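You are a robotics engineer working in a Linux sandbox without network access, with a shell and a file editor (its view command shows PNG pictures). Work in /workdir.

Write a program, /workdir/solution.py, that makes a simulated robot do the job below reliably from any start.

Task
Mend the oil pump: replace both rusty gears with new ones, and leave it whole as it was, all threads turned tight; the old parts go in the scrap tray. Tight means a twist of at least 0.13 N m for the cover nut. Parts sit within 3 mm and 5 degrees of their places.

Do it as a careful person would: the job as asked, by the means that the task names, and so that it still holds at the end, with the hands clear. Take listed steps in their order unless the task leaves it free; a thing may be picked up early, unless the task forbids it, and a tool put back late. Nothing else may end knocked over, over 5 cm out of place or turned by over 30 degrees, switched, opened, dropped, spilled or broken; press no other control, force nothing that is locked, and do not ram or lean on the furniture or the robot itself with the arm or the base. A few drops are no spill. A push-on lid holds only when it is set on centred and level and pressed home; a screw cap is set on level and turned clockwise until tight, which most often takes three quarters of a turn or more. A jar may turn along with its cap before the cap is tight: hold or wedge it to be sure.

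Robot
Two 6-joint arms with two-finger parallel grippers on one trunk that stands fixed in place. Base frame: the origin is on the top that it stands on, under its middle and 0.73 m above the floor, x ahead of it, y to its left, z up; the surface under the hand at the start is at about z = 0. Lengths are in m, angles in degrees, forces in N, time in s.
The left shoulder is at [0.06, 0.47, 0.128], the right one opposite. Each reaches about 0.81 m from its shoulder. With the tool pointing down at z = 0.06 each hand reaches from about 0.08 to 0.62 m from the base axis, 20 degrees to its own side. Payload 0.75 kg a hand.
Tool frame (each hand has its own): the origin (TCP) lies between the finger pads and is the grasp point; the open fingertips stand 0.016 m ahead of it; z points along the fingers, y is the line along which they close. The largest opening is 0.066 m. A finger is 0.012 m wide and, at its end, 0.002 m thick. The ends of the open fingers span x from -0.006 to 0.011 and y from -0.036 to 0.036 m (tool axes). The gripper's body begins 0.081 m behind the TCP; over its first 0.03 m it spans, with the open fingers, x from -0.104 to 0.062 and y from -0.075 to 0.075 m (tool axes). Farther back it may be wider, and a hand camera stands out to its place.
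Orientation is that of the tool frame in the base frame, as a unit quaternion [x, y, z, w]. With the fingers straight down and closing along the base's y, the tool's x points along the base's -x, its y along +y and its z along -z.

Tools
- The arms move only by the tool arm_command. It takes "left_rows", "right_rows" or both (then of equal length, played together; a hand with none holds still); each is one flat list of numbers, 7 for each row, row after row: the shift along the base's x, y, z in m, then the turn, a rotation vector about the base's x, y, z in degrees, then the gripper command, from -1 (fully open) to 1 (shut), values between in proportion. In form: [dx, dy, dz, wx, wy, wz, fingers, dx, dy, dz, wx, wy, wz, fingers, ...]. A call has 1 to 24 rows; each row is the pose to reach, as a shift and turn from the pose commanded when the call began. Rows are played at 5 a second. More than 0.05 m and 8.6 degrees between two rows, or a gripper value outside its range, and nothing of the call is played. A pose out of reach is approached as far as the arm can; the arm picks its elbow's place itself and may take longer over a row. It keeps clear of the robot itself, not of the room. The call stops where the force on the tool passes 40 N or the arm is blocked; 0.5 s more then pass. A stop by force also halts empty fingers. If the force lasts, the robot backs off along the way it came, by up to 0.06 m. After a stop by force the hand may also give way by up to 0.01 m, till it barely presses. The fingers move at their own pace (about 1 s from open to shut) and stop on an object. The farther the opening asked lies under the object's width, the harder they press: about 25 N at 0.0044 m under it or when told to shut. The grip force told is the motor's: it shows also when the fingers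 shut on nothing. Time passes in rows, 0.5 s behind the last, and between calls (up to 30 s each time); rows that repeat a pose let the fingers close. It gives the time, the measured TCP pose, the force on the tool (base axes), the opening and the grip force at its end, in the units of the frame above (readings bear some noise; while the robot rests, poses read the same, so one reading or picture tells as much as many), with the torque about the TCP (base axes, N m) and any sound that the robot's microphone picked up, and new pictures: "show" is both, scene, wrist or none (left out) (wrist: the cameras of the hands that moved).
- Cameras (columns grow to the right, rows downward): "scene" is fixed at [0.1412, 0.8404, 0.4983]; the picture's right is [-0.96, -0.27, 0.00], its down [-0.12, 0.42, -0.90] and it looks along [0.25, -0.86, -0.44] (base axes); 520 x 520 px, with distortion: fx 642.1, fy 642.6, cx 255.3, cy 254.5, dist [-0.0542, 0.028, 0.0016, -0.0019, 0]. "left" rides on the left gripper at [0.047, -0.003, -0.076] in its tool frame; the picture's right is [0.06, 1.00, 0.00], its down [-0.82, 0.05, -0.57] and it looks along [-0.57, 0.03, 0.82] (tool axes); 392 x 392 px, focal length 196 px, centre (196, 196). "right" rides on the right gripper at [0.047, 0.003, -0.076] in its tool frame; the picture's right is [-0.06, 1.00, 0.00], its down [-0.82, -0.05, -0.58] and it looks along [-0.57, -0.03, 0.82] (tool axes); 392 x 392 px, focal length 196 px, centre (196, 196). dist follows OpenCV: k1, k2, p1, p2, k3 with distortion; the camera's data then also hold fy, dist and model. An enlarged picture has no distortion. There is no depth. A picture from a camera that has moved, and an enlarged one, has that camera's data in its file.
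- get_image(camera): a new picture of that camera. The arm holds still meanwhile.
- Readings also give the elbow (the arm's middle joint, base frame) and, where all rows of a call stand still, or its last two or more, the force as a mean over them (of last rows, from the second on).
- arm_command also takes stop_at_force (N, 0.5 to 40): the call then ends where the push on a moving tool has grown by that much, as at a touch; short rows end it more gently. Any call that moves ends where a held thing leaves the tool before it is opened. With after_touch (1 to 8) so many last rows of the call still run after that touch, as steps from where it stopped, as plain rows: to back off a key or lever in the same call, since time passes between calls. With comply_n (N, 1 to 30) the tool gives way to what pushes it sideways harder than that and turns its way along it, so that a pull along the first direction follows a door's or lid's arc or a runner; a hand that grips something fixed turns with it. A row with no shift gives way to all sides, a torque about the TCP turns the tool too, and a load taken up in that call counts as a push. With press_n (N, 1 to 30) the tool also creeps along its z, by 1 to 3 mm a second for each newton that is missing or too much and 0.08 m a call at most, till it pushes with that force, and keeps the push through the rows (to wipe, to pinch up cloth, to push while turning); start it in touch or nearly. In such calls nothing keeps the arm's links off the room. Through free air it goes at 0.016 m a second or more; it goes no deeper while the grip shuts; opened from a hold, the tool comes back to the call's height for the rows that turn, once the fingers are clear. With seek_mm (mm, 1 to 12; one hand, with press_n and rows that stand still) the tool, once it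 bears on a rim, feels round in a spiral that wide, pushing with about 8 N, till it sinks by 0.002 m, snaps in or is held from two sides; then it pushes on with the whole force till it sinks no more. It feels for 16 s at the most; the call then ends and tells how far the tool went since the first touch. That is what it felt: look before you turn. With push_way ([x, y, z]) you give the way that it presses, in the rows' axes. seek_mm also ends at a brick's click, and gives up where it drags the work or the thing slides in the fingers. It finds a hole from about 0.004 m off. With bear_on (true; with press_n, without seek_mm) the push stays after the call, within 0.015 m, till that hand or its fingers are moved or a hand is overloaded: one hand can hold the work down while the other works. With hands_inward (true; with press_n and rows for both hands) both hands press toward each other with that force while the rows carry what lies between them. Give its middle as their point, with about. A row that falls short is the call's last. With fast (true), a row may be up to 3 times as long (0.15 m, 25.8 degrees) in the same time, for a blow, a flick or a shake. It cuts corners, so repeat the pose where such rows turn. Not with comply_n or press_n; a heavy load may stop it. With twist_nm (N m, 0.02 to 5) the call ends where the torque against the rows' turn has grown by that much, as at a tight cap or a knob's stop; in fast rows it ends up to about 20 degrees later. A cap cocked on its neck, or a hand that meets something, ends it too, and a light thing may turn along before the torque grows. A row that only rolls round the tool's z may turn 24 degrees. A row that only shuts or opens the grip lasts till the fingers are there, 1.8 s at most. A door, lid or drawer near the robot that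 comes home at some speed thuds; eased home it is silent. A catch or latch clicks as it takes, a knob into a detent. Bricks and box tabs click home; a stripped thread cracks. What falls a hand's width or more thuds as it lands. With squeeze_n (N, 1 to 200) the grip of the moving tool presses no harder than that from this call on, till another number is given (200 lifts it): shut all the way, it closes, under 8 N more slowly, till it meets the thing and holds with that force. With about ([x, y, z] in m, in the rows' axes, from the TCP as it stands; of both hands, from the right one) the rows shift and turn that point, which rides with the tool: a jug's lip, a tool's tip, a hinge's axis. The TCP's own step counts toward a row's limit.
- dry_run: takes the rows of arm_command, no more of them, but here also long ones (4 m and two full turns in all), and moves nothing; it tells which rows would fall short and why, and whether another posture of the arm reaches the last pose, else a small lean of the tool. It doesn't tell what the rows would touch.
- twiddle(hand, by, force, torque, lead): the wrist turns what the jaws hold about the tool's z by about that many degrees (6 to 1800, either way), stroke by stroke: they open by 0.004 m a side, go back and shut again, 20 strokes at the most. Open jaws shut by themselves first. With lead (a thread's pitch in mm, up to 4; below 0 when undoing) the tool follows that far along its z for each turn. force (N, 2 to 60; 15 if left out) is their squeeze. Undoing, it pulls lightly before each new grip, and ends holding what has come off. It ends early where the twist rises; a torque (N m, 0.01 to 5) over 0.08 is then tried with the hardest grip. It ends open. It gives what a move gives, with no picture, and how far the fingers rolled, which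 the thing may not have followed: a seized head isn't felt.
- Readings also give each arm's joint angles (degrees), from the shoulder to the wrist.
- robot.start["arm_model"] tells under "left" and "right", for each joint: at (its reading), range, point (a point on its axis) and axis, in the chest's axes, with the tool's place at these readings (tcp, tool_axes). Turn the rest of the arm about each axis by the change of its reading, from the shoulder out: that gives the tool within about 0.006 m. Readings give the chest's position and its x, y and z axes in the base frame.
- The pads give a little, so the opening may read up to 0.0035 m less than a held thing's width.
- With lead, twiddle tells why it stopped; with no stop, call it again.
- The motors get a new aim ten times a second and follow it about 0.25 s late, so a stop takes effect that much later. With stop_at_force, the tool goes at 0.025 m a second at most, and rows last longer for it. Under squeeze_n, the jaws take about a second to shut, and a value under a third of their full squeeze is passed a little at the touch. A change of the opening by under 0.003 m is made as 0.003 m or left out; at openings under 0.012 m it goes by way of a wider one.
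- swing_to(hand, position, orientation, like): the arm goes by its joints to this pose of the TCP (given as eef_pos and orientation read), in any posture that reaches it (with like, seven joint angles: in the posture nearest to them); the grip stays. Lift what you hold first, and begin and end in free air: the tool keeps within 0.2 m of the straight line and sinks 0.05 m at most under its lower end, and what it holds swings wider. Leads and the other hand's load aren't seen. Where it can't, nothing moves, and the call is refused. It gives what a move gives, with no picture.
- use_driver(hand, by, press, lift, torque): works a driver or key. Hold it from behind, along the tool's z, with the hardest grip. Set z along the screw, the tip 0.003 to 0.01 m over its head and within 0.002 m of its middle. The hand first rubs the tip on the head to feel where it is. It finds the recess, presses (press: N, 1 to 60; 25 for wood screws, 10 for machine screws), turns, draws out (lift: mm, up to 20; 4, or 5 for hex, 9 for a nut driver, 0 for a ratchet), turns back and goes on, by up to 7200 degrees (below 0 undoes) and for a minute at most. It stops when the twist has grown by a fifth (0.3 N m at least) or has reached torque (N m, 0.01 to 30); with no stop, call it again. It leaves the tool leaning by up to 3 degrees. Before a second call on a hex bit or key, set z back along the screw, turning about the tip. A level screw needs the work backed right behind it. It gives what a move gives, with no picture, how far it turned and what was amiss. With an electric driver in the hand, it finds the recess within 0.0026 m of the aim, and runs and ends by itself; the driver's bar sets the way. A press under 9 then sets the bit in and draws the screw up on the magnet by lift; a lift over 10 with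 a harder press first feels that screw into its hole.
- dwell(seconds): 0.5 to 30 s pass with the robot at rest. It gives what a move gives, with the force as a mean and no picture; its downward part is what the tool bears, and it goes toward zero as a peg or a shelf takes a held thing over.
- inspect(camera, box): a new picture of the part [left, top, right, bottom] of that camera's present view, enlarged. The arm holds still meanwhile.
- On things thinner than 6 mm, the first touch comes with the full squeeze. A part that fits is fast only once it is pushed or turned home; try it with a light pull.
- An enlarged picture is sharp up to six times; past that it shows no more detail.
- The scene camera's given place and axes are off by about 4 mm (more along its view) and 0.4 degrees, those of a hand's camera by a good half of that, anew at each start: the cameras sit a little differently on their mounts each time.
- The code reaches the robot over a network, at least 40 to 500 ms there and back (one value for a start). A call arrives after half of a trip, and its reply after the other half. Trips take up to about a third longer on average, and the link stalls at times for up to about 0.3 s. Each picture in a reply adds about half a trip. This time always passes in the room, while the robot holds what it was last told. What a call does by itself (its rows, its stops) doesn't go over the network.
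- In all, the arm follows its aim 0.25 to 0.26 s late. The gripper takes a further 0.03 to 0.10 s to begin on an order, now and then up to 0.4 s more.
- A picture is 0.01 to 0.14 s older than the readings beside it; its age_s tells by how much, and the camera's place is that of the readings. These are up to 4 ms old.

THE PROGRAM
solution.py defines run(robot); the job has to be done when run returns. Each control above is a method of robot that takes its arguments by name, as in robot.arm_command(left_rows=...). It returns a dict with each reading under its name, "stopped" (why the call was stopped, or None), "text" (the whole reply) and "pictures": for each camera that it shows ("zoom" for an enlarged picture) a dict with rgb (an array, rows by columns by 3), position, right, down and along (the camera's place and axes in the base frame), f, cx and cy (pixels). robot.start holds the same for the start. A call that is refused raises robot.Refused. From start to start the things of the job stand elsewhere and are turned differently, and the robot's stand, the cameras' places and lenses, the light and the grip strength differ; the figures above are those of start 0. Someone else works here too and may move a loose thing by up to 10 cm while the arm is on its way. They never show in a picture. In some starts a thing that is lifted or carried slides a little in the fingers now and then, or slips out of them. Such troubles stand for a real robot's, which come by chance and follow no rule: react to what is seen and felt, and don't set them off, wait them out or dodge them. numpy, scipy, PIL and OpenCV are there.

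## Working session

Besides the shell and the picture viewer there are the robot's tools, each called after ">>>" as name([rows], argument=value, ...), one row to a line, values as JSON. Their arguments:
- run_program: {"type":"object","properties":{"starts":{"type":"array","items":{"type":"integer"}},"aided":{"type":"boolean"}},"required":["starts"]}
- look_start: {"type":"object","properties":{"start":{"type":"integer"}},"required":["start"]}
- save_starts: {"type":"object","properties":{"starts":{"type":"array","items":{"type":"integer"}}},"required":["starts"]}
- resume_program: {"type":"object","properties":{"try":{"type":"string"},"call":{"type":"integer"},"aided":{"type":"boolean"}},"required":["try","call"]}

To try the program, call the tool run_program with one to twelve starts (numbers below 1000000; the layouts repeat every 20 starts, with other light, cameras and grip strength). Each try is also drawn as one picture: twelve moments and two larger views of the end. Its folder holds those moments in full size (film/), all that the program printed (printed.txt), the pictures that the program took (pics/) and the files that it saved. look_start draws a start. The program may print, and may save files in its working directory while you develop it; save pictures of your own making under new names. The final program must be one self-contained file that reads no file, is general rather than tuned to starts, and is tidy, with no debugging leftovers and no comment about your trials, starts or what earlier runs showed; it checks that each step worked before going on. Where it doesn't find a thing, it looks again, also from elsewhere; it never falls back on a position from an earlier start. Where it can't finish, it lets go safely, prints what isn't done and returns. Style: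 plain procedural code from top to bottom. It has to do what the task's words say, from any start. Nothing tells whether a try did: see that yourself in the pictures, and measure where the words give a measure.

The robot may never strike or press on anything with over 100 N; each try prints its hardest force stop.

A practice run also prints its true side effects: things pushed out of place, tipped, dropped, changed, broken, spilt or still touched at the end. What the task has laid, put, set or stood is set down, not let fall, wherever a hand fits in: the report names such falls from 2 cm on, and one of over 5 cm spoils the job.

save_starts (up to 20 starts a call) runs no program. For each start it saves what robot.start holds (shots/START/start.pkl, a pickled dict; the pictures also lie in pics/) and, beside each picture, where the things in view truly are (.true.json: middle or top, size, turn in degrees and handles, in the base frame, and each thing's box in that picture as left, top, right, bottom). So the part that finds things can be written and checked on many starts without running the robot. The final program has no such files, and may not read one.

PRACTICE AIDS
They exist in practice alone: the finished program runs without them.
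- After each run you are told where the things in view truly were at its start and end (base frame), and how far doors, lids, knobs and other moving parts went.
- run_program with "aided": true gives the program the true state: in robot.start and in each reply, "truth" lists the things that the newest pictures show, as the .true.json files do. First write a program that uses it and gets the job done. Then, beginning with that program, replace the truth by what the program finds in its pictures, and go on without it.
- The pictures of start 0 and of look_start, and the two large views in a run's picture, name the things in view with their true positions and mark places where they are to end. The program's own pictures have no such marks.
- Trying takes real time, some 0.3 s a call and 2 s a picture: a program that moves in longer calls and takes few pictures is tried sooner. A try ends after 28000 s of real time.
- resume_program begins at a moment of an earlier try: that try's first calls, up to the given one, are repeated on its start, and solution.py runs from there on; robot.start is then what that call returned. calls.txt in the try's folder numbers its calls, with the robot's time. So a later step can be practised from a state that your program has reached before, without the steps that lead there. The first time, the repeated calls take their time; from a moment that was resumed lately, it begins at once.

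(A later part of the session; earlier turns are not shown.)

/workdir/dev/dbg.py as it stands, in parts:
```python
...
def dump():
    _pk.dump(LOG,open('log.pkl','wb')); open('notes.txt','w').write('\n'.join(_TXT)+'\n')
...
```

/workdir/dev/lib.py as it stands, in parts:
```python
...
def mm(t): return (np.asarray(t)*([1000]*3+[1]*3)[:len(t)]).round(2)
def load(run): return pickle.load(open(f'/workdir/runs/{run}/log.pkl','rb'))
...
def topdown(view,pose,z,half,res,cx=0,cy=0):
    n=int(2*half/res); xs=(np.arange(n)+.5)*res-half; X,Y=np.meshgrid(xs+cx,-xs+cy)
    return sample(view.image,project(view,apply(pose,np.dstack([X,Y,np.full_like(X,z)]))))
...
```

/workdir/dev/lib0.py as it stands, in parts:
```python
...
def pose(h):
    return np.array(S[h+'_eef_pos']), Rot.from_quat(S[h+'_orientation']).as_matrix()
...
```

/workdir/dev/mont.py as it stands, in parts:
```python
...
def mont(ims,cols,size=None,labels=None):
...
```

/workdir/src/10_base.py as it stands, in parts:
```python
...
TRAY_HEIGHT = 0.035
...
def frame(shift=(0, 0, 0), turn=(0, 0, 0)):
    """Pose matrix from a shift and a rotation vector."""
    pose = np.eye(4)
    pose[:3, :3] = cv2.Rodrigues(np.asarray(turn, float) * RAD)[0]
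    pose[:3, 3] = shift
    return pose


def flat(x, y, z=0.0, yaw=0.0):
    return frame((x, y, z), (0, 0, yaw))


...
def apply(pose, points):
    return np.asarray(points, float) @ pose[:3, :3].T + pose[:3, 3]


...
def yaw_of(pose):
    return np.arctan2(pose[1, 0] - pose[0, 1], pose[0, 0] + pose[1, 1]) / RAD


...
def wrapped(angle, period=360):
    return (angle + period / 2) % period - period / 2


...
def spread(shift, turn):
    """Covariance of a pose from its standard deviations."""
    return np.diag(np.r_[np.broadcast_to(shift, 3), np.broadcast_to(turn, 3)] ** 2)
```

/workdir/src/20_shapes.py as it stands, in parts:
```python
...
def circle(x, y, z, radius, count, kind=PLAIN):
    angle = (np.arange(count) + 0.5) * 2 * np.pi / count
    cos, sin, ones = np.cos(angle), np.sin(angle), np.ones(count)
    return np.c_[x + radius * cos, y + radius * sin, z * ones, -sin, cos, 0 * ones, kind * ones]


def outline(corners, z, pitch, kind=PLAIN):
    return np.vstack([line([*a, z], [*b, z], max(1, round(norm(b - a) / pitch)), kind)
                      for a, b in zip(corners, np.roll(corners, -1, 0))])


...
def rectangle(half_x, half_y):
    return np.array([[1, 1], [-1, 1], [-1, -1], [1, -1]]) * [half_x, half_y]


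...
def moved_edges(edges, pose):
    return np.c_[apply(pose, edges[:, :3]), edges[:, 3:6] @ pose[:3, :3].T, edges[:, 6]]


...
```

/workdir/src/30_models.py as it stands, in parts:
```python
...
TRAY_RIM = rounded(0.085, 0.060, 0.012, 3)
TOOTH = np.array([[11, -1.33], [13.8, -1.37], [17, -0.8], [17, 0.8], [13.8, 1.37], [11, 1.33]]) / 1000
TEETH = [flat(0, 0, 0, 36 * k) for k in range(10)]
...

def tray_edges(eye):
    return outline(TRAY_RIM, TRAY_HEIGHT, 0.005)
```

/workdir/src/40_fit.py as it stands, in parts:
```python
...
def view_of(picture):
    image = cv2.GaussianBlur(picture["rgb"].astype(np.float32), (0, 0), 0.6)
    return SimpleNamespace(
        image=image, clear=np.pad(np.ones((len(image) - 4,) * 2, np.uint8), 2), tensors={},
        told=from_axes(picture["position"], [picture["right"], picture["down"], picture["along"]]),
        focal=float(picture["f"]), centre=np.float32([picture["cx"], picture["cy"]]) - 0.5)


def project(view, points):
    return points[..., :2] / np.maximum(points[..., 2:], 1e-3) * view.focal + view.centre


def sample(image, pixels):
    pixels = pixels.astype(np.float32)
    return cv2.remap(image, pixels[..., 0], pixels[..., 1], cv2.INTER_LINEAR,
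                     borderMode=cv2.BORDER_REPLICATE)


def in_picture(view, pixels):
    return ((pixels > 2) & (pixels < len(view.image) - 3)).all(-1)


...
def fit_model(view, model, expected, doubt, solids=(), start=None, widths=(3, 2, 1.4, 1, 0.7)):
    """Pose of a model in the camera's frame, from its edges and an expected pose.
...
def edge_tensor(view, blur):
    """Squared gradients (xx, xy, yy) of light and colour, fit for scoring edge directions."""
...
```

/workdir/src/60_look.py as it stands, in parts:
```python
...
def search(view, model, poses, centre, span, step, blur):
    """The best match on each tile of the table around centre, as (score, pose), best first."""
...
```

```bash
cd /workdir && cat dev/mk.sh dev/dbg.py dev/setup.py dev/e8.py; cat dev/lib.py
```

```text
#!/bin/bash
cd /workdir; cat src/*.py dev/dbg.py "$@" > solution.py; python3 -c "import ast;ast.parse(open('solution.py').read())"; date

# ================= development only
import pickle as _pk
np.set_printoptions(precision=2, suppress=True, linewidth=200)
LOG=[]; _TXT=[]; RESUME=None; SPY=None
def note(*a):
    _TXT.append(' '.join(str(x) for x in a))
def mm(t): return (np.asarray(t)*([1000]*3+[1]*3)[:len(t)]).round(2)
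def _close(a,b):
    try: return all(a[k]==b[k] or np.allclose(a[k],b[k],atol=2e-3) for k in a) and set(a)==set(b)
    except Exception: return False
class Spy:
    def __init__(s,robot):
        global SPY; SPY=s
        s.r=robot; s.start=robot.start; s.Refused=robot.Refused; s.t=0; s.old=[]; s.warned=False
        if RESUME:
            s.old=_pk.load(open('/workdir/runs/%s/log.pkl'%RESUME[0],'rb'))[:RESUME[1]+1]; s.start=s.old[0][2]
        LOG.append(('start',{},s.start))
    def __getattr__(s,name):
        def f(**kw):
            if len(LOG)<len(s.old):
                n0,kw0,r=s.old[len(LOG)]
                if n0!=name: raise RuntimeError('replay differs at %d: %s vs %s'%(len(LOG),name,n0))
                if not s.warned and not _close(kw,kw0): s.warned=True; note('REPLAY ARGS DIFFER from',len(LOG)); print('replay args differ from',len(LOG))
                kw=kw0
                if len(LOG)==len(s.old)-1: note('======= LIVE')
            else: r=getattr(s.r,name)(**kw)
            LOG.append((name,kw,r)); s.t=r.get('time_s',s.t)
            if r.get('stopped'): note('#',len(LOG)-1,'STOPPED',r['stopped'])
            for l in r['text'].split('\n'):
                if ':' in l and (l.split(':')[0] in r) and ('_' in l.split(':')[0] or l.startswith(('chest','left joints','right joints'))): continue
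                if name!='inspect' and l.strip(): note('#',len(LOG)-1,name,l)
            return r
        return f
def dump():
    _pk.dump(LOG,open('log.pkl','wb')); open('notes.txt','w').write('\n'.join(_TXT)+'\n')
def things(r,name): return [t for t in r['truth'] if t['name']==name]
def run(robot):
    import traceback
    try: experiment(Spy(robot))
    except Exception: note(traceback.format_exc()); print(traceback.format_exc()[-600:])
    dump()
def setup(robot):
    st=robot.start
    cv=things(st,'pump cover')[0]; P=flat(*cv['centre'][:2],0,cv['yaw'])
    arms={h:make_arm(robot,h) for h in('left','right')}
    for h,a in arms.items():
        a.base=inv(P); note(h,'mount',calibrate_mount(a,view_of(st['pictures'][h])),mm(a.mount[:3,3]-a.told_mount[:3,3]))
    return arms,P
def heading_for(arm,p):
    o=np.array(p[:2])-apply(footing(arm),arm.pivots[0])[:2]; return np.arctan2(o[1],o[0])/RAD
def heading_of(pose): return np.arctan2(pose[1,1],pose[0,1])/RAD-90
def st(a,tag,r=None):
    r=r or LOG[-1][2]; h=a.name
    note('#',len(LOG)-1,tag,'t',SPY.t,mm(tool_pose(a)[:3,3]),'h',round(wrapped(heading_of(tool_pose(a))),1),'q6',round(a.joints[5],1),'w',a.width,r.get(h+'_contact_force'),r.get(h+'_moment'))
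def tr(P,name):
    note('    ',name,[(mm(apply(inv(P),t['centre'])).tolist(),round(wrapped(t['yaw']-yaw_of(P))),t.get('tilt')) for t in things(LOG[-1][2],name)])
def experiment(robot):
    arms,P=setup(robot); L,R=arms['left'],arms['right']
    move(L,hand_down((-.35,0,.22),45))
    a=R; model=closed_edges
    def sp(name=None):
        v=look(a); T=tool_pose(a); f=sight_pump(a,v,model); note('#',len(LOG)-1,'pump',round(f,2),mm(gap(tool_pose(a),T)))
        if name: tr(P,name)
    move(a,hand_down((.12,-.02,.2),170)); sp()
    for x,park in((.049,(.10,.085)),(-.049,(.05,.095))):
        h=heading_for(a,(x,0))-140; h=round((h-30)/60)*60+30
        move(a,hand_down((x,0,.13),h)); sp(); open_to(a,.031)
        G=hand_down((x,0,.0865),h); move(a,G,speed=.06); settle(a,G,.001); st(a,'at')
        done=0
        while True:
            ang=min(a.joints[5]+150,2300-done) if done<2300 else 120
            open_to(a,0); roll(a,ang,rise=ang/360*.0015); done+=ang; st(a,'roll')
            if done>=2200:
                z0=tool_pose(a)[2,3]; move(a,raised(tool_pose(a),.006),speed=.03,least=99); st(a,'pull')
                if tool_pose(a)[2,3]-z0>.0035: break
                rest(a)
            open_to(a,.031); roll(a,-300 if done<2000 else -180)
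            G=hand_down((x,0,.0865+min(done,2160)/360*.0015),heading_of(tool_pose(a))); n=len(LOG); settle(a,G,.0015,.0018); st(a,'back %d'%(len(LOG)-n))
        h=heading_of(tool_pose(a))
        move(a,raised(tool_pose(a),.022),speed=.06); look(a,(140,110,260,230)); tr(P,'cover nut')
        h=heading_for(a,park)
        move(a,hand_down((*park,.11),h)); move(a,hand_down((*park,.03),h)); st(a,'above')
        move(a,hand_down((*park,.0175),h),speed=.03,least=99); st(a,'down'); rest(a); set_fingers(a,.031); st(a,'open')
        move(a,hand_down((*park,.06),h)); look(a,(130,70,250,190)); tr(P,'cover nut')
        move(a,hand_down((*park,.13),h))
    open_to(a,OPEN); move(a,hand_down((0,0,.11),180)); sp()
    G=hand_down((0.0027,0,.0715),180); move(a,G,speed=.06); settle(a,G,.001); st(a,'at'); sp()
    set_fingers(a,0); st(a,'shut')
    for k in range(3): move(a,raised(G,.012*(k+1)),speed=.04); st(a,'lift')
    look(a); tr(P,'pump cover'); park=(.0,-.115)
    move(a,hand_down((*park,.11),180)); move(a,hand_down((*park,.035),180)); st(a,'above'); look(a); tr(P,'pump cover')
    move(a,hand_down((*park,.017),180),speed=.03,least=99); st(a,'down'); rest(a); set_fingers(a,OPEN)
    move(a,hand_down((*park,.07),180)); look(a); tr(P,'pump cover'); move(a,hand_down((*park,.13),180))
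    model=pump_edges
    for p,h in(((0,0,.12),90),((.03,0,.11),180)):
        move(a,hand_down(p,h)); sp('rusty gear'); look(a,(110,40,280,210))
import glob,pickle,sys
exec(''.join(open(f).read() for f in sorted(glob.glob('/workdir/src/*.py'))))
sys.path.insert(0,'/workdir/dev')
from mont import mont,plot
np.set_printoptions(precision=2,suppress=True,linewidth=200)
def mm(t): return (np.asarray(t)*([1000]*3+[1]*3)[:len(t)]).round(2)
def load(run): return pickle.load(open(f'/workdir/runs/{run}/log.pkl','rb'))
def things(r,name): return [t for t in r['truth'] if t['name']==name]
def reading(r,h):
    p=frame(r[h+'_eef_pos']); p[:3,:3]=Rotation.from_quat(r[h+'_orientation']).as_matrix(); return p
def replay_views(run,expfile,n=None):
    """run the experiment offline on its log and collect the views"""
    g=dict(globals()); src=''.join(open(f).read() for f in sorted(glob.glob('/workdir/src/*.py')))+''.join(open('/workdir/dev/'+f).read() for f in ['dbg.py']+expfile)
    exec(src,g); g['RESUME']=(run,n or 10**6); views={}
    old=g['look']
    def look(arm,*a,**k):
        v=old(arm,*a,**k); v.arm=arm; v.mount=arm.mount; v.truth=g['LOG'][-1][2].get('truth'); views[len(g['LOG'])-1]=v; return v
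    g['look']=look
    try: g['experiment'](g['Spy'](SimpleNamespace(start=None,Refused=KeyError)))
    except AttributeError as e: print('end',e)
    return views,g
def topdown(view,pose,z,half,res,cx=0,cy=0):
    n=int(2*half/res); xs=(np.arange(n)+.5)*res-half; X,Y=np.meshgrid(xs+cx,-xs+cy)
    return sample(view.image,project(view,apply(pose,np.dstack([X,Y,np.full_like(X,z)]))))
def draw(view,edges,pose,scale=2,col=(0,255,0),im=None):
    if im is None: im=cv2.resize(np.clip(view.image[...,::-1],0,255).astype(np.uint8),None,fx=scale,fy=scale,interpolation=cv2.INTER_CUBIC)
    for p in (project(view,apply(pose,edges[:,:3]))+.5)*scale-.5: cv2.circle(im,(int(round(p[0])),int(round(p[1]))),1,col,-1)
    return im
def bundle(items,make,params,free=None,widths=(3,2,1.4,1,.7,.7),prior=1.0):
    """items: (view, expected pose in camera, doubt, solids); make(params)(eye)-> edges (unfiltered), mask"""
    params=dict(params); free=free or list(params); p0=dict(params); poses=[it[1] for it in items]; K=len(free)
    for width in widths:
        H=np.eye(K)/prior**2; b=np.array([(p0[k]-params[k])/prior**2 for k in free]); fs=[]
        for n,(v,exp,doubt,solids) in enumerate(items):
            def model(eye): e,m=make(params)(eye); return e[m]
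            poses[n],cov,f=fit_model(v,model,exp,doubt,solids,poses[n],(width,)); fs.append(round(f,2)); pose=poses[n]; eye=inv(pose)[:3,3]
            e,m=make(params)(eye); pts=apply(pose,e[:,:3]); m=m&in_picture(v,project(v,pts))&~hidden(pts,np.zeros(3),solids); e=e[m]
            nr,pl,w=edges_nearby(v,e,pose,int(3*width+1)); f=lambda e,p:(nr*project(v,apply(p,e[:,:3]))).sum(1)
            r0=f(e,pose); ms=pl-r0[:,None]; vo=w*np.exp(-.5*(ms/width)**2); t=vo.sum(1); miss=(vo*ms).sum(1)/(t+1e-12); W=t/(t+.15)
            A=np.array([(f(make({**params,k:params[k]+.01})(eye)[0][m],pose)-r0)/.01 for k in free]).T
            st=np.array([1e-5]*3+[.01]*3); B=np.array([(f(e,pose@frame(*(np.eye(6)[j]*st).reshape(2,3)))-r0)/st[j] for j in range(6)]).T
            Hb=inv(B.T*W@B+inv(doubt)); C=A.T*W@B
            H+=A.T*W@A-C@Hb@C.T; b+=A.T*W@miss-C@Hb@(B.T*W@miss-inv(doubt)@twist_of(inv(exp)@pose))
        d=np.linalg.solve(H,b)
        for k,x in zip(free,d): params[k]+=x
    sd=np.sqrt(np.diag(inv(H)))
    print(' '.join(f'{k}={params[k]:.2f}({s:.2f})' for k,s in zip(free,sd)),fs)
    return params,poses
def true_pose(t,P,height):
    return inv(P)@flat(t['centre'][0],t['centre'][1],t['centre'][2]-height/2,t['yaw'])
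def show(items,poses,make,params,cols=3,size=520,crop=True):
    ims=[]
    for (v,_,_,solids),pose in zip(items,poses):
        def model(eye): e,m=make(params)(eye); return e[m]
        e=visible(v,model,pose,solids); px=project(v,apply(pose,e[:,:3])); c=(px.min(0)+px.max(0))/2; h=(px.max(0)-px.min(0)).max()*.6; s=size/2/h
        im=cv2.warpAffine(np.clip(v.image[...,::-1]*1.3,0,255).astype(np.uint8),np.array([[s,0,size/2-s*c[0]],[0,s,size/2-s*c[1]]]),(size,size),flags=cv2.INTER_CUBIC)
        for p in (px-c)*s+size/2: cv2.circle(im,(int(round(p[0])),int(round(p[1]))),1,(0,255,0),-1)
        ims.append(im)
    cv2.imwrite('/workdir/tmp/a.png',mont(ims,cols))
```

View /workdir/start0/pics/000_scene.png

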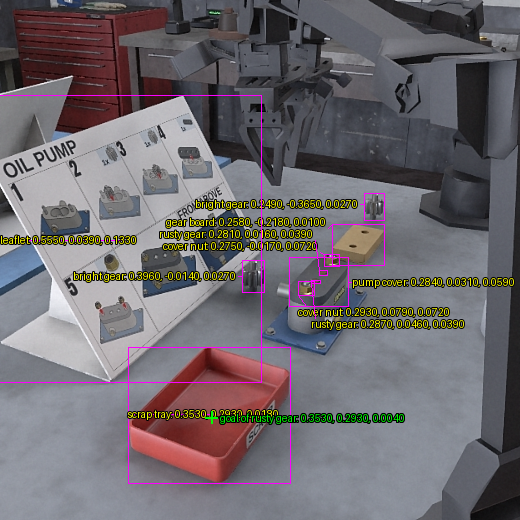

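```bash
cd /workdir && cat dev/e9.py dev/d4.py dev/d3.py; cat dev/e6.py; ls shots runs; ls runs/013_start20; cat dev/mont.py
```

```text
def experiment(robot):
    st=robot.start
    arms={h:make_arm(robot,h) for h in('left','right')}
    for h,a in arms.items(): note(h,'mount',calibrate_mount(a,view_of(st['pictures'][h])),mm(a.mount[:3,3]-a.told_mount[:3,3]))
    L,R=arms['left'],arms['right']
    for a,y,shoot in((L,.3,1),(R,-.1,1),(R,-.3,1),(L,.1,1)):
        move(a,hand_down((.24,y,.28),-90*np.sign(y)),speed=.2); note(robot.t)
        for box in((0,0,392,392),(0,0,220,220),(172,0,392,220)): look(a,box)
    a=R
    for ang,step in((120,60),(-240,60),(240,70)):
        t=robot.t
        try: roll(a,ang,step,fast=True); note('fast',ang,step,robot.t-t,a.joints)
        except robot.Refused as e: note('refused',e)
from lib import *
A=pickle.load(open('../tmp/surv.pkl','rb')); ims=[]
for s in (20,25,26,28,29,31):
    V,T=A[s]; v=V[3]; e=edge_tensor(v,1.3); e=e[...,0]+e[...,2]
    im=np.clip(v.image[...,::-1],0,255).astype(np.uint8); im[e>.15]=(0,255,255); im[e>.3]=(0,0,255); im[v.clear==0]//=3; ims.append(im)
    t=[t for t in T if t['name']=='scrap tray'][0]
    for k in(0,9):
        v=V[k]; H=search(v,tray_edges,[flat(0,0,0,y) for y in range(-120,-59,6)],(.24,.25),.2,.004,1.5)
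        p,c,f=fit_model(v,tray_edges,inv(v.pose)@H[0][1],spread([.01,.01,.005],[2,2,5]),v.fingers)
        print(s,k,[round(float(h[0]),2) for h in H[:4]],mm(H[0][1][:2,3]-t['centre'][:2]),round(f,2))
cv2.imwrite('../tmp/a.png',mont(ims,3))
from lib import *
import time,lib
A=pickle.load(open('../tmp/surv.pkl','rb'))
blur,step=float(sys.argv[1]),float(sys.argv[2]); lib.SOFT=float(sys.argv[3]); keys=[int(x) for x in sys.argv[4:]] or list(A)
for s in keys:
    V,T=A[s]; G=[t['centre'][:2] for t in T if t['name']=='bright gear']; hits=[]; t0=time.time()
    for k in (4,5,7,8,10,11):
        v=V[k]
        H=search(v,gear_edges,[flat(0,0,0,y) for y in (0,9,18,27)],(.24,-.1),.3,step,blur)
        for sc,p in H[:3]:
            f=fit_model(v,gear_edges,inv(v.pose)@p,spread([.003,.003,.008],[3,3,8]),v.fingers,widths=(1.4,1,.7))[2]
            hits.append((sc,f,p,k))
    out=f'{s} '
    for g in G: out+=' '.join(f'{h[3]}:{h[0]:.2f}/{h[1]:.2f}' for h in hits if norm(h[2][:2,3]-g)<.04)+' | '
    bad=sorted([h for h in hits if min(norm(h[2][:2,3]-g) for g in G)>=.04],key=lambda h:-h[0])
    print(out,'BAD',' '.join(f'{h[0]:.2f}/{h[1]:.2f}' for h in bad[:3]),f't {time.time()-t0:.0f}',flush=True)
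def roll(arm, angle, step=23.0, **options):
    axis = -chain(arm, arm.joints + sag(arm, arm.joints) + arm.slack)[0][:3, 2]
    count = int(np.ceil(abs(angle) / step))
    rows = [v for k in range(count) for v in (0, 0, 0, *(axis * angle * (k + 1) / count), arm.grip)]
    return act(arm, "arm_command", **{arm.name + "_rows": [float(v) for v in rows]}, **options)
def experiment(robot):
    arms,P=setup(robot); L,R=arms['left'],arms['right']
    move(L,hand_down((-.35,0,.22),45))
    a=R
    def sp():
        v=look(a); T=tool_pose(a); f=sight_pump(a,v,closed_edges); note('#',len(LOG)-1,'pump',round(f,2),mm(gap(tool_pose(a),T))); nut(); return v
    def nut():
        for t in things(LOG[-1][2],'cover nut'):
            p=apply(inv(P),t['centre'])
            if p[0]>0: note('   nut',mm(p),round(wrapped(t['yaw']-yaw_of(P)),1),t.get('tilt'))
    def st(tag,r): note('#',len(LOG)-1,tag,'t',robot.t,mm(tool_pose(a)[:3,3]),'yaw',round(yaw_of(tool_pose(a)@frame(turn=(0,180,0))),1),'q6',round(a.joints[5],1),'w',a.width,r['right_grip_force'],r['right_contact_force'],r['right_moment'])
    def mv(G,**k):
        r=move(a,G,**k); st('mv',r)
    mv(hand_down((.12,-.02,.2),170)); sp()
    mv(hand_down((.049,0,.13),150)); sp()
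    mv(hand_down((.049,0,.11),90)); sp(); set_fingers(a,.031)
    G=hand_down((.049,0,.0855),90)
    mv(G,speed=.05); settle(a,G,.001); sp()
    st('shut',set_fingers(a,0))
    for k in range(10): st('roll3',roll(a,3))
    st('roll',roll(a,150)); st('open',set_fingers(a,.031)); st('back',roll(a,-180)); sp()
    for k in range(9):
        z=[t['centre'][2] for t in things(LOG[-1][2],'cover nut') if apply(inv(P),t['centre'])[0]>0][0]
        G=hand_down((.049,0,z+.0137),90); settle(a,G,.0015,.0012)
        st('shut',set_fingers(a,0)); st('roll',roll(a,180)); st('open',set_fingers(a,.031)); st('back',roll(a,-180)); sp()
    for k in range(8):
        z=[t['centre'][2] for t in things(LOG[-1][2],'cover nut') if apply(inv(P),t['centre'])[0]>0][0]
        G=hand_down((.049,0,z+.0137),90); move(a,G,speed=.05)
        st('shut',set_fingers(a,0)); st('roll',roll(a,180))
        z0=tool_pose(a)[2,3]
        st('pull',move(a,raised(tool_pose(a),.006),speed=.03)); sp()
        if tool_pose(a)[2,3]-z0>.004: break
        st('open',set_fingers(a,.031)); st('back',roll(a,-180)); sp()
    st('up',move(a,raised(tool_pose(a),.02),speed=.03)); sp(); look(a,(130,100,262,232))
    tn=[apply(inv(P),t['centre']) for t in things(LOG[-1][2],'cover nut') if apply(inv(P),t['centre'])[0]>0][0]
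    off=tool_pose(a)[:3,3]-tn; note('off',mm(off))
    G=hand_down(np.array([.0485,-.00025,.0895])+off,270); move(a,G,speed=.05); settle(a,G,.001); sp()
    st('down',move(a,raised(G,-.012),speed=.03)); sp()
    st('roll',roll(a,-180)); sp()
    st('open',set_fingers(a,.031)); st('back',roll(a,240)); sp()
    def z(): return [t['centre'][2] for t in things(LOG[-1][2],'cover nut') if apply(inv(P),t['centre'])[0]>0][0]
    for k in range(10):
        zz=z(); move(a,hand_down((.049,0,zz+.0137),330),speed=.05)
        st('shut',set_fingers(a,0))
        if zz>.0735: st('roll',roll(a,-240))
        else:
            r=roll(a,-240,10,twist_nm=.06); st('slow',r)
            if r['stopped']: break
        st('open',set_fingers(a,.031)); st('back',roll(a,240)); sp()
    sp()
    for k in range(24):
        st('roll2',roll(a,-2))
        if k%4==3: sp()
RESUME=('008_start3',97)
runs:
002_start3
003_start3
004_start14
004_start15
005_start0
005_start15
005_start18
005_start4
006_start3
007_start3
007_start8
008_start3
009_start3
010_start3
011_start3
011_start8
012_start3
013_start20
013_start21
013_start23
013_start24
013_start25
013_start26
013_start27
013_start28
013_start29
013_start30
013_start31

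shots:
0
1
10
11
12
13
14
15
16
17
18
19
2
3
4
5
6
7
8
9
calls.txt
film
film.png
log.pkl
notes.txt
pics
printed.txt
solution.py
import cv2,sys,numpy as np
def mont(ims,cols,size=None,labels=None):
    out=[]
    for i,im in enumerate(ims):
        if size: im=cv2.resize(im,(size,size),interpolation=cv2.INTER_AREA if size<im.shape[0] else cv2.INTER_CUBIC)
        else: im=im.copy()
        if labels: cv2.putText(im,str(labels[i]),(3,14),0,0.5,(0,255,255),1)
        out.append(im)
    while len(out)%cols: out.append(np.zeros_like(out[0]))
    return np.vstack([np.hstack(out[i:i+cols]) for i in range(0,len(out),cols)])
if __name__=='__main__':
    cols=int(sys.argv[1]);size=int(sys.argv[2]);fs=sys.argv[3:]
    cv2.imwrite('/workdir/tmp/a.png',mont([cv2.imread(f) for f in fs],cols,size,[f.split('/')[-1][:-4] for f in fs]))
def plot(series,w=700,h=170,title=''):
    im=np.full((h,w,3),255,np.uint8)
    xs=np.concatenate([np.asarray(s[0],float) for s in series]);ys=np.concatenate([np.asarray(s[1],float) for s in series])
    x0,x1,y0,y1=xs.min(),xs.max()+1e-9,ys.min(),ys.max()+1e-9
    f=lambda x,y:(int(45+(x-x0)/(x1-x0)*(w-55)),int(h-14-(y-y0)/(y1-y0)*(h-24)))
    for y in np.linspace(y0,y1,5): cv2.line(im,f(x0,y),f(x1,y),(225,225,225));cv2.putText(im,f'{y:.2f}',(0,f(x0,y)[1]+4),0,.38,(0,0,0))
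    for x in np.linspace(x0,x1,6): cv2.putText(im,f'{x:.2f}',(f(x,y0)[0]-25,h-2),0,.35,(0,0,0))
    if y0<0<y1: cv2.line(im,f(x0,0),f(x1,0),(150,150,150))
    for (x,y,ln),col in zip(series,[(200,0,0),(0,0,220),(0,150,0),(0,140,200),(150,0,150),(0,0,0)]):
        pts=[f(a,b) for a,b in zip(x,y)]
        for p in pts: cv2.circle(im,p,2,col,-1)
        if ln: cv2.polylines(im,[np.array(pts)],False,col)
    cv2.putText(im,title,(60,12),0,.45,(0,0,0))
    return im
```

```bash
cd /workdir/dev && cat > l1.py <<'E'
from lib import *
import json
L={}
for s in range(20):
    T={}
    for f in sorted(glob.glob(f'../shots/{s}/pics/*.true.json')):
        d=json.load(open(f)); d=d if isinstance(d,list) else d.get('things',d)
        for t in d:
            if 'centre' in t:
                T[(t['name'],tuple(np.round(t['centre'],2)))]=t
    T=list(T.values()); cv=[t for t in T if t['name']=='pump cover'][0]; P=flat(*cv['centre'][:2],0,cv['yaw'])
    L[s]=(P,T)
    f=lambda n:' '.join(f"({apply(inv(P),t['centre'])[0]*1000:.0f},{apply(inv(P),t['centre'])[1]*1000:.0f}|{wrapped(t['yaw']-cv['yaw']):.0f})" for t in T if t['name']==n)
    print(s,mm(P[:2,3]).round(),cv['yaw'],'G',f('bright gear'),[mm(t['centre'][:2]).round().tolist() for t in T if t['name']=='bright gear'],'T',f('scrap tray'),'B',f('gear board'),'L',f('leaflet'),[t['size'] for t in T if t['name']=='leaflet'])
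pickle.dump(L,open('../tmp/layouts.pkl','wb'))
print(T)
st=pickle.load(open('../shots/0/start.pkl','rb')); print(st['arm_model']['right'])
E
python3 l1.py
```

```text
0 [284.  31.] -100.0 G (396,34|31) (25,118|-67) [[249.0, -365.0], [396.0, -14.0]] T (-270,22|0) B (250,18|0) L (-55,265|-1) [[0.42, 0.193, 0.265]]
1 [221.  13.] -87.0 G (318,184|119) (136,10|-100) [[421.0, -295.0], [238.0, -122.0]] T (-270,21|0) B (250,20|0) L (-123,251|8) [[0.42, 0.193, 0.265]]
2 [138. -31.] -77.0 G (145,71|12) (218,113|-137) [[240.0, -156.0], [297.0, -218.0]] T (-270,21|0) B (250,18|0) L (-66,267|-2) [[0.42, 0.193, 0.265]]
3 [274. -36.] -98.0 G (132,-30|-71) (238,-69|29) [[226.0, -163.0], [173.0, -262.0]] T (-270,20|0) B (250,20|0) L (-26,236|9) [[0.42, 0.193, 0.265]]
4 [271. -61.] -82.0 G (15,-162|32) (128,8|-88) [[113.0, -98.0], [297.0, -187.0]] T (-270,20|0) B (250,20|0) L (101,290|-1) [[0.42, 0.193, 0.265]]
5 [298. -63.] -91.0 G (-137,-32|18) (40,-118|-55) [[268.0, 75.0], [179.0, -101.0]] T (-269,18|0) B (251,22|0) L (-1,245|-13) [[0.42, 0.193, 0.265]]
6 [ 201. -109.] -98.0 G (244,-133|116) (108,-77|-156) [[35.0, -332.0], [110.0, -205.0]] T (-270,19|0) B (249,22|0) L (-103,300|2) [[0.42, 0.193, 0.265]]
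7 [227.  -2.] -81.0 G (200,179|1) (361,-23|157) [[435.0, -172.0], [261.0, -362.0]] T (-269,19|0) B (250,21|0) L (-112,284|-15) [[0.42, 0.193, 0.265]]
8 [162. -40.] -79.0 G (133,43|-138) (79,-146|-169) [[230.0, -162.0], [34.0, -145.0]] T (-270,19|0) B (250,22|0) L (50,246|-13) [[0.42, 0.193, 0.265]]
9 [254.  25.] -104.0 G (102,-9|94) (365,-114|-63) [[221.0, -72.0], [55.0, -302.0]] T (-271,19|0) B (250,20|0) L (51,299|-14) [[0.42, 0.193, 0.265]]
10 [209. -62.] -89.0 G (293,-72|41) (142,-28|-30) [[142.0, -356.0], [183.0, -204.0]] T (-270,18|0) B (250,23|0) L (107,265|-14) [[0.42, 0.193, 0.265]]
11 [159. -27.] -99.0 G (203,95|-46) (244,219|-113) [[221.0, -242.0], [337.0, -302.0]] T (-270,18|0) B (250,21|0) L (-70,269|-13) [[0.42, 0.193, 0.265]]
12 [208.  -1.] -75.0 G (293,112|108) (204,-128|115) [[392.0, -255.0], [137.0, -231.0]] T (-271,22|0) B (249,19|0) L (50,276|6) [[0.42, 0.193, 0.265]]
13 [248.  75.] -94.0 G (139,-20|-28) (343,-103|126) [[218.0, -62.0], [121.0, -260.0]] T (-270,22|0) B (249,18|0) L (123,293|-9) [[0.42, 0.193, 0.265]]
14 [226.  24.] -93.0 G (306,-75|-22) (158,-74|116) [[135.0, -278.0], [144.0, -130.0]] T (-270,18|0) B (249,22|0) L (100,244|-9) [[0.42, 0.193, 0.265]]
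15 [255.  30.] -84.0 G (270,-100|-153) (368,-55|84) [[184.0, -249.0], [239.0, -342.0]] T (-271,17|0) B (250,22|0) L (48,271|5) [[0.42, 0.193, 0.265]]
16 [177. -10.] -79.0 G (36,-124|34) (36,107|-152) [[62.0, -69.0], [289.0, -25.0]] T (-269,19|0) B (251,22|0) L (2,286|5) [[0.42, 0.193, 0.265]]
17 [249. -43.] -76.0 G (146,53|42) (137,-116|43) [[336.0, -172.0], [170.0, -204.0]] T (-269,20|0) B (251,21|0) L (14,228|-4) [[0.42, 0.193, 0.265]]
18 [319. -35.] -85.0 G (67,-111|-127) (222,-82|157) [[214.0, -111.0], [257.0, -263.0]] T (-269,20|0) B (251,20|0) L (38,280|-13) [[0.42, 0.193, 0.265]]
19 [217.  29.] -81.0 G (141,115|58) (51,110|-16) [[353.0, -92.0], [334.0, -4.0]] T (-270,17|0) B (251,22|0) L (-82,278|-8) [[0.42, 0.193, 0.265]]
[{'name': 'bright gear', 'centre': [0.353, -0.092, 0.027], 'size': [0.036, 0.034, 0.054], 'yaw': -23.0, 'tilt': 0, 'foot_top_z': [0.0, 0.054], 'box': [246, 245, 265, 273]}, {'name': 'bright gear', 'centre': [0.334, -0.004, 0.027], 'size': [0.036, 0.034, 0.054], 'yaw': -97.0, 'tilt': 0, 'foot_top_z': [0.0, 0.054], 'box': [219, 263, 239, 293]}, {'name': 'pump cover', 'centre': [0.217, 0.029, 0.059], 'size': [0.126, 0.054, 0.014], 'yaw': -81.0, 'tilt': 0, 'foot_top_z': [0.052, 0.066], 'box': [232, 270, 295, 314]}, {'name': 'cover nut', 'centre': [0.209, 0.077, 0.072], 'size': [0.017, 0.02, 0.011], 'yaw': -81.0, 'tilt': 0, 'foot_top_z': [0.066, 0.077], 'box': [239, 290, 254, 303]}, {'name': 'cover nut', 'centre': [0.225, -0.02, 0.072], 'size': [0.017, 0.02, 0.011], 'yaw': -81.0, 'tilt': 0, 'foot_top_z': [0.066, 0.077], 'box': [275, 267, 288, 278]}, {'name': 'leaflet', 'centre': [0.479, 0.154, 0.133], 'size': [0.42, 0.193, 0.265], 'yaw': -89.0, 'tilt': 0, 'foot_top_z': [0.0, 0.265], 'box': [-16, 125, 227, 350]}, {'name': 'scrap tray', 'centre': [0.192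, 0.298, 0.018], 'size': [0.17, 0.12, 0.035], 'yaw': -81.0, 'tilt': 0, 'foot_top_z': [0.0, 0.035], 'box': [74, 342, 210, 462]}, {'name': 'gear board', 'centre': [0.278, -0.215, 0.01], 'size': [0.116, 0.06, 0.02], 'yaw': -81.0, 'tilt': 0, 'foot_top_z': [0.0, 0.02], 'box': [299, 242, 354, 279]}]
{'at': [53.0, 22.78, 0.0, 55.38, 0.07, 102.78, 52.8], 'range': [[-175.0, 175.0], [-104.0, 70.0], [0.0, 0.0], [2.0, 178.0], [-175.0, 175.0], [-105.0, 126.0], [-175.0, 175.0]], 'point': [[0.06, -0.47, -0.048], [0.06, -0.47, 0.0], [0.06, -0.47, 0.0], [0.163, -0.3334, 0.2536], [0.2808, -0.1771, 0.2946], [0.3397, -0.0989, 0.3152], [0.3385, -0.1002, 0.2104]], 'axis': [[0.0, 0.0, 1.0], [-0.7986, 0.6019, 0.0], [0.0, 0.0, 0.0], [-0.7986, 0.6019, 0.0], [0.589, 0.7816, 0.2053], [-0.7987, 0.6017, 0.0012], [-0.0107, -0.0123, -0.9999]], 'slides': [False, False, False, False, False, False, False], 'tcp': [0.3376, -0.1014, 0.1154], 'tool_axes': [[-0.9999, -0.0029, 0.0099], [-0.003, 0.9999, -0.0123], [-0.0099, -0.0123, -0.9999]]}
```

```bash
cd /workdir/dev && cat > m1.py <<'E'
from lib import *
A=pickle.load(open('../tmp/surv.pkl','rb')); ims=[]
for s in (20,24,25,26,28,31):
    V,T=A[s]
    for k in (3,6):
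        ims.append(np.clip(V[k].image[...,::-1],0,255).astype(np.uint8))
print(ims[0].shape)
cv2.imwrite('../tmp/a.png',mont(ims,4,340))
for s in range(20):
    st=pickle.load(open(f'../shots/{s}/start.pkl','rb')); p=st['pictures']['right']; print(s,p['rgb'].shape,p['f'],p['cx'],p['cy'],p.get('dist'),end=' | ')
E
python3 m1.py
```

```text
(392, 392, 3)
0 (392, 392, 3) 195.5 196.0 196.0 None | 1 (392, 392, 3) 195.5 196.0 196.0 None | 2 (392, 392, 3) 195.5 196.0 196.0 None | 3 (392, 392, 3) 195.5 196.0 196.0 None | 4 (392, 392, 3) 195.5 196.0 196.0 None | 5 (392, 392, 3) 195.5 196.0 196.0 None | 6 (392, 392, 3) 195.5 196.0 196.0 None | 7 (392, 392, 3) 195.5 196.0 196.0 None | 8 (392, 392, 3) 195.5 196.0 196.0 None | 9 (392, 392, 3) 195.5 196.0 196.0 None | 10 (392, 392, 3) 195.5 196.0 196.0 None | 11 (392, 392, 3) 195.5 196.0 196.0 None | 12 (392, 392, 3) 195.5 196.0 196.0 None | 13 (392, 392, 3) 195.5 196.0 196.0 None | 14 (392, 392, 3) 195.5 196.0 196.0 None | 15 (392, 392, 3) 195.5 196.0 196.0 None | 16 (392, 392, 3) 195.5 196.0 196.0 None | 17 (392, 392, 3) 195.5 196.0 196.0 None | 18 (392, 392, 3) 195.5 196.0 196.0 None | 19 (392, 392, 3) 195.5 196.0 196.0 None | 
```

View /workdir/tmp/a.png

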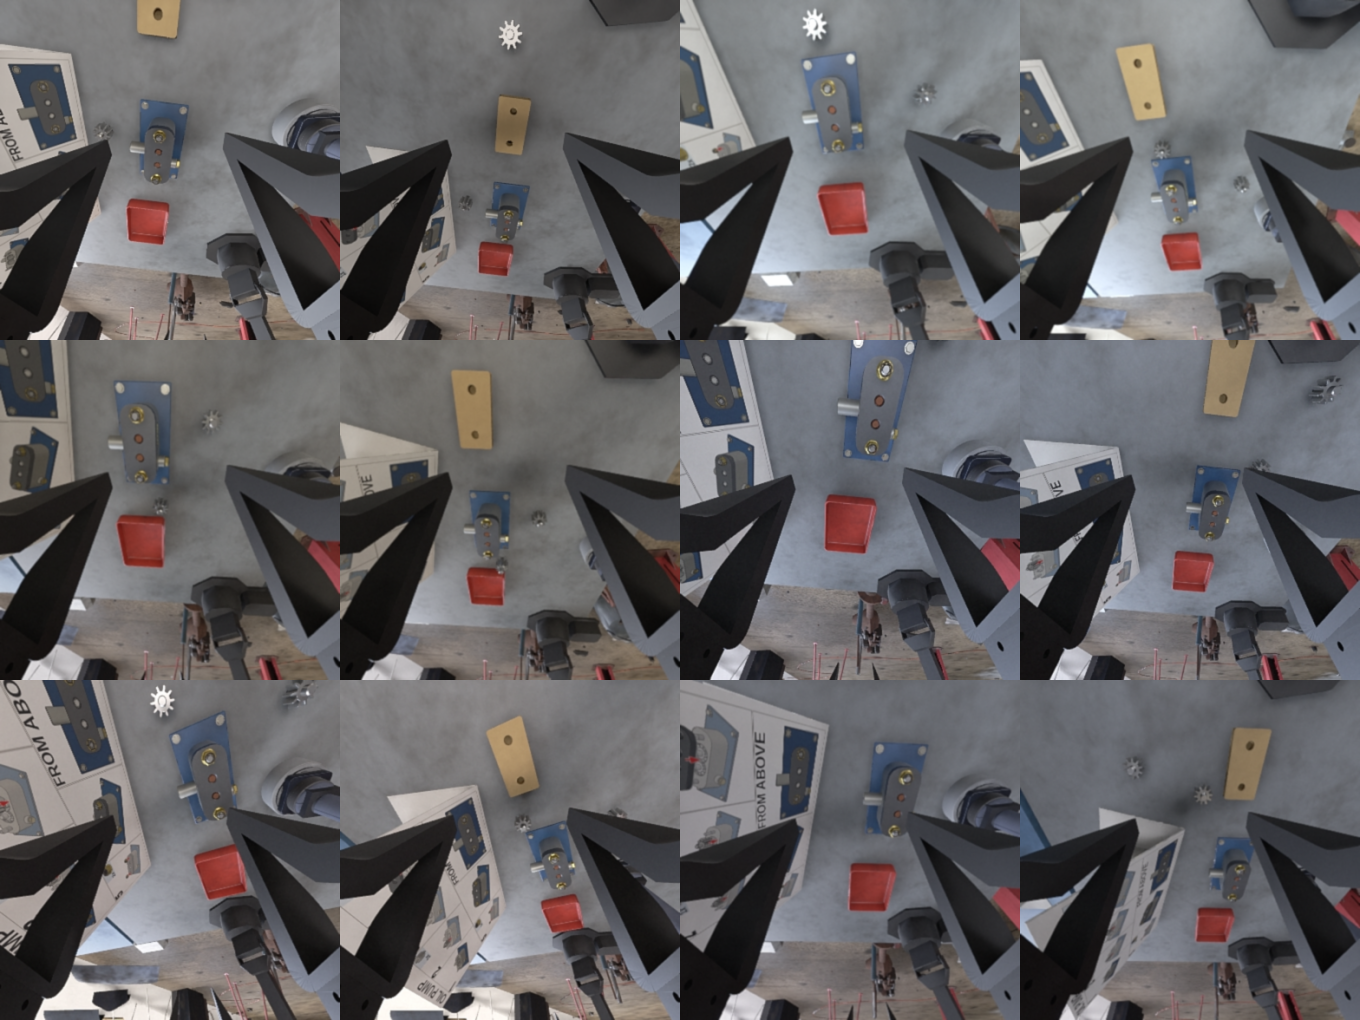

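```bash
cd /workdir/dev && cat > m2.py <<'E'
from lib import *
L=pickle.load(open('../tmp/layouts.pkl','rb')); ims=[]
for s in (4,6,9,18):
    st=pickle.load(open(f'../shots/{s}/start.pkl','rb')); p=dict(st['pictures']['scene'])
    K=np.array([[p['f'],0,p['cx']],[0,p['fy'],p['cy']],[0,0,1]]); p['rgb']=cv2.undistort(p['rgb'],K,np.array(p['dist'])); v=view_of(p)
    t=[t for t in L[s][1] if t['name']=='leaflet'][0]; F=flat(*t['centre'][:2],0,t['yaw'])@frame((0,-.0965,0),(60,0,0))
    im=topdown(v,inv(v.told)@F,0,.25,.001,0,.15); im=np.clip(im[...,::-1],0,255).astype(np.uint8).copy()
    cv2.rectangle(im,(40,94),(460,400),(0,255,0),1); ims.append(im)
cv2.imwrite('../tmp/a.png',mont(ims,2))
E
python3 m2.py
```

```text
(no output)
```

View /workdir/tmp/a.png

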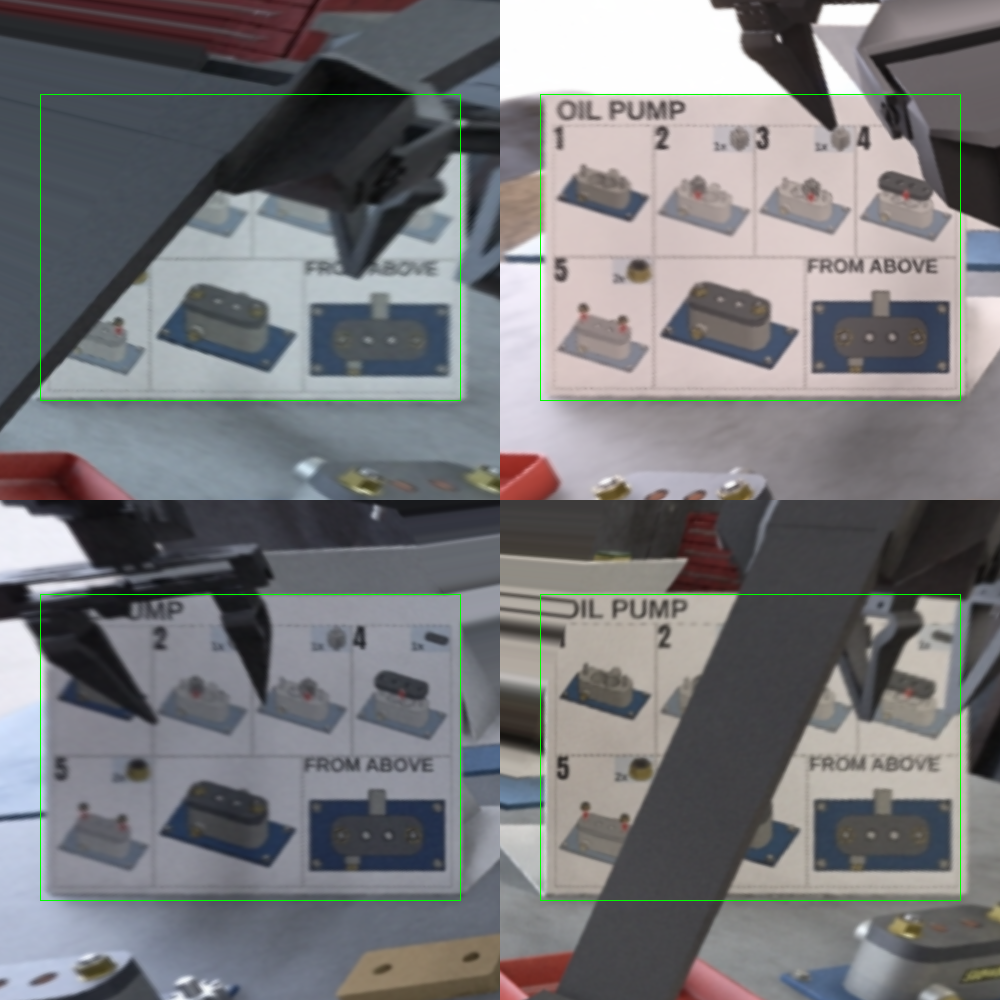

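```bash
cd /workdir && python3 - <<'E'
s=open('src/30_models.py').read()
s=s.replace('''def tray_edges(eye):
    return outline(TRAY_RIM, TRAY_HEIGHT, 0.005)
''','''def tray_edges(eye):
    return outline(TRAY_RIM, TRAY_HEIGHT, 0.005)


def board_edges(eye):
    return np.vstack([outline(BOARD_RIM, 0.020, 0.005), *[circle(x, 0, 0.020, 0.0065, 8) for x in (0.03, -0.03)]])


def leaflet_edges(eye):
    panels = [(0, 0.154, 0.21, 0.152), (0, 0.078, 0.2, 0.066), (-0.024, 0.078, 0.076, 0.066),
              (0.127, 0.0635, 0.069, 0.0365)]
    return moved_edges(np.vstack([outline(rectangle(*half) + (x, y), 0, 0.01) for x, y, *half in panels]),
                       frame((0, -0.0965, 0), (60, 0, 0)))
''')
s=s.replace('''TOOTH = np''','''BOARD_RIM = rectangle(0.058, 0.030)
TOOTH = np''')
open('src/30_models.py','w').write(s)
E
cd dev && cat > m3.py <<'E'
from lib import *
import time
A=pickle.load(open('../tmp/surv.pkl','rb')); ims=[]
for s in A:
    V,T=A[s]; out=f'{s}'; t0=time.time()
    for name,model,yaws,step,blur,c,span in (('leaflet',leaflet_edges,range(-135,-44,3),.005,1.5,(.5,0),.2),('gear board',board_edges,range(-180,0,8),.003,1.3,(.24,-.1),.3)):
        t=[t for t in T if t['name']==name][0]; out+=' | '
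        for k in(0,3,6,9):
            v=V[k]; H=search(v,model,[flat(0,0,0,y) for y in yaws],c,span,step,blur)
            if not H: continue
            p,_,f=fit_model(v,model,inv(v.pose)@H[0][1],spread([.01,.01,.005],[2,2,5]),v.fingers); p=v.pose@p
            out+=f' {H[0][0]:.2f}/{f:.2f}:{norm(p[:2,3]-t["centre"][:2])*1000:.0f},{wrapped(yaw_of(p)-t["yaw"],180):.0f}'
    print(out,f't{time.time()-t0:.0f}',flush=True)
E
python3 m3.py
```

```text
20 |  0.38/0.61:289,45 0.23/0.73:17,1 0.45/0.43:188,-25 0.18/0.27:229,-0 |  0.73/0.84:21,-1 0.51/0.71:252,-0 0.82/0.78:18,0 0.75/0.79:13,-1 t20
21 |  0.23/0.60:39,1 0.34/0.46:6,-1 0.37/0.45:3,-0 0.23/0.79:29,3 |  0.66/0.82:63,2 0.49/0.65:261,-2 0.75/0.75:11,-2 0.79/0.81:41,2 t19
23 |  0.43/0.59:190,29 0.20/0.76:5,-2 0.33/0.53:294,-38 0.31/0.50:189,39 |  0.71/0.82:35,-2 0.47/0.63:265,-3 0.78/0.76:12,-3 0.73/0.82:21,-2 t20
24 |  0.40/0.53:124,26 0.16/0.27:266,-3 0.18/0.19:202,-1 0.19/0.29:260,-2 |  0.68/0.82:9,-1 0.50/0.65:282,-5 0.72/0.76:9,-5 0.75/0.82:4,-1 t20
25 |  0.46/0.66:186,43 0.19/0.31:244,11 0.17/0.18:276,7 0.29/0.57:162,54 |  0.62/0.80:42,1 0.44/0.42:503,-9 0.69/0.76:14,-4 0.71/0.82:14,1 t19
26 |  0.48/0.64:203,32 0.20/0.82:18,-1 0.35/0.54:233,-36 0.35/0.74:23,-5 |  0.64/0.80:53,-5 0.52/0.61:255,-1 0.62/0.71:592,88 0.77/0.84:38,-5 t18
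27 |  0.29/0.54:293,44 0.29/0.58:24,-6 0.39/0.60:31,-6 0.19/0.56:21,2 |  0.64/0.79:47,-2 0.50/0.68:265,-6 0.72/0.77:19,-6 0.72/0.72:24,-2 t17
28 |  0.61/0.68:197,28 0.34/0.71:6,6 0.49/0.48:233,-22 0.48/0.55:30,3 |  0.67/0.81:18,2 0.47/0.60:226,5 0.77/0.78:21,5 0.74/0.81:24,1 t16
29 |  0.39/0.71:13,-2 0.19/0.44:36,-16 0.31/0.45:340,12 0.32/0.74:16,-4 |  0.68/0.76:49,-4 0.51/0.72:262,-3 0.77/0.77:12,-3 0.77/0.75:25,-4 t19
30 |  0.45/0.71:36,-2 0.19/0.61:27,4 0.31/0.55:19,4 0.43/0.71:31,-2 |  0.62/0.78:38,-1 0.46/0.55:322,-24 0.77/0.75:31,4 0.70/0.80:21,-2 t19
31 |  0.49/0.68:259,39 0.43/0.57:12,4 0.53/0.64:21,3 0.44/0.79:30,-3 |  0.58/0.75:88,-1 0.51/0.56:384,-24 0.75/0.76:9,4 0.65/0.80:44,-2 t18
```

```bash
cd /workdir/dev && cat > m4.py <<'E'
from lib import *
A=pickle.load(open('../tmp/surv.pkl','rb')); ims=[]
def bare(v):
    e=edge_tensor(v,1.3); plain=((e[...,0]+e[...,2]<float(sys.argv[1]))&(v.clear>0)).astype(np.uint8)
    plain=cv2.morphologyEx(plain,cv2.MORPH_OPEN,np.ones((7,7),np.uint8))
    n,lab,stats,_=cv2.connectedComponentsWithStats(plain,connectivity=4)
    return (lab==1+stats[1:,4].argmax()).astype(np.uint8)
xs=np.arange(.6,-.1,-.003); ys=np.arange(.5,-.55,-.003); G=np.dstack([*np.meshgrid(xs,ys,indexing='ij'),np.zeros((len(xs),len(ys)))])
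for s in A:
    V,T=A[s]; free=np.zeros(G.shape[:2],bool)
    for k in (1,2,4,5,7,8,10,11):
        v=V[k]; px=project(v,apply(inv(v.pose),G)); free|=(sample(bare(v),px)>0)&in_picture(v,px)
    im=np.dstack([free*200]*3).astype(np.uint8)
    for t in T:
        if 'centre' in t and t['name'] in('leaflet','gear board','scrap tray','bright gear','pump cover'):
            c=apply(flat(*t['centre'],t['yaw']),np.c_[rectangle(t['size'][0]/2,t['size'][1]/2),np.zeros(4)])
            cv2.polylines(im,[np.c_[(.5-c[:,1])/.003,(.6-c[:,0])/.003].astype(np.int32)],True,(0,0,255))
    ims.append(im)
cv2.imwrite('../tmp/a.png',mont(ims,3))
E
python3 m4.py .25
```

```text
(no output)
```

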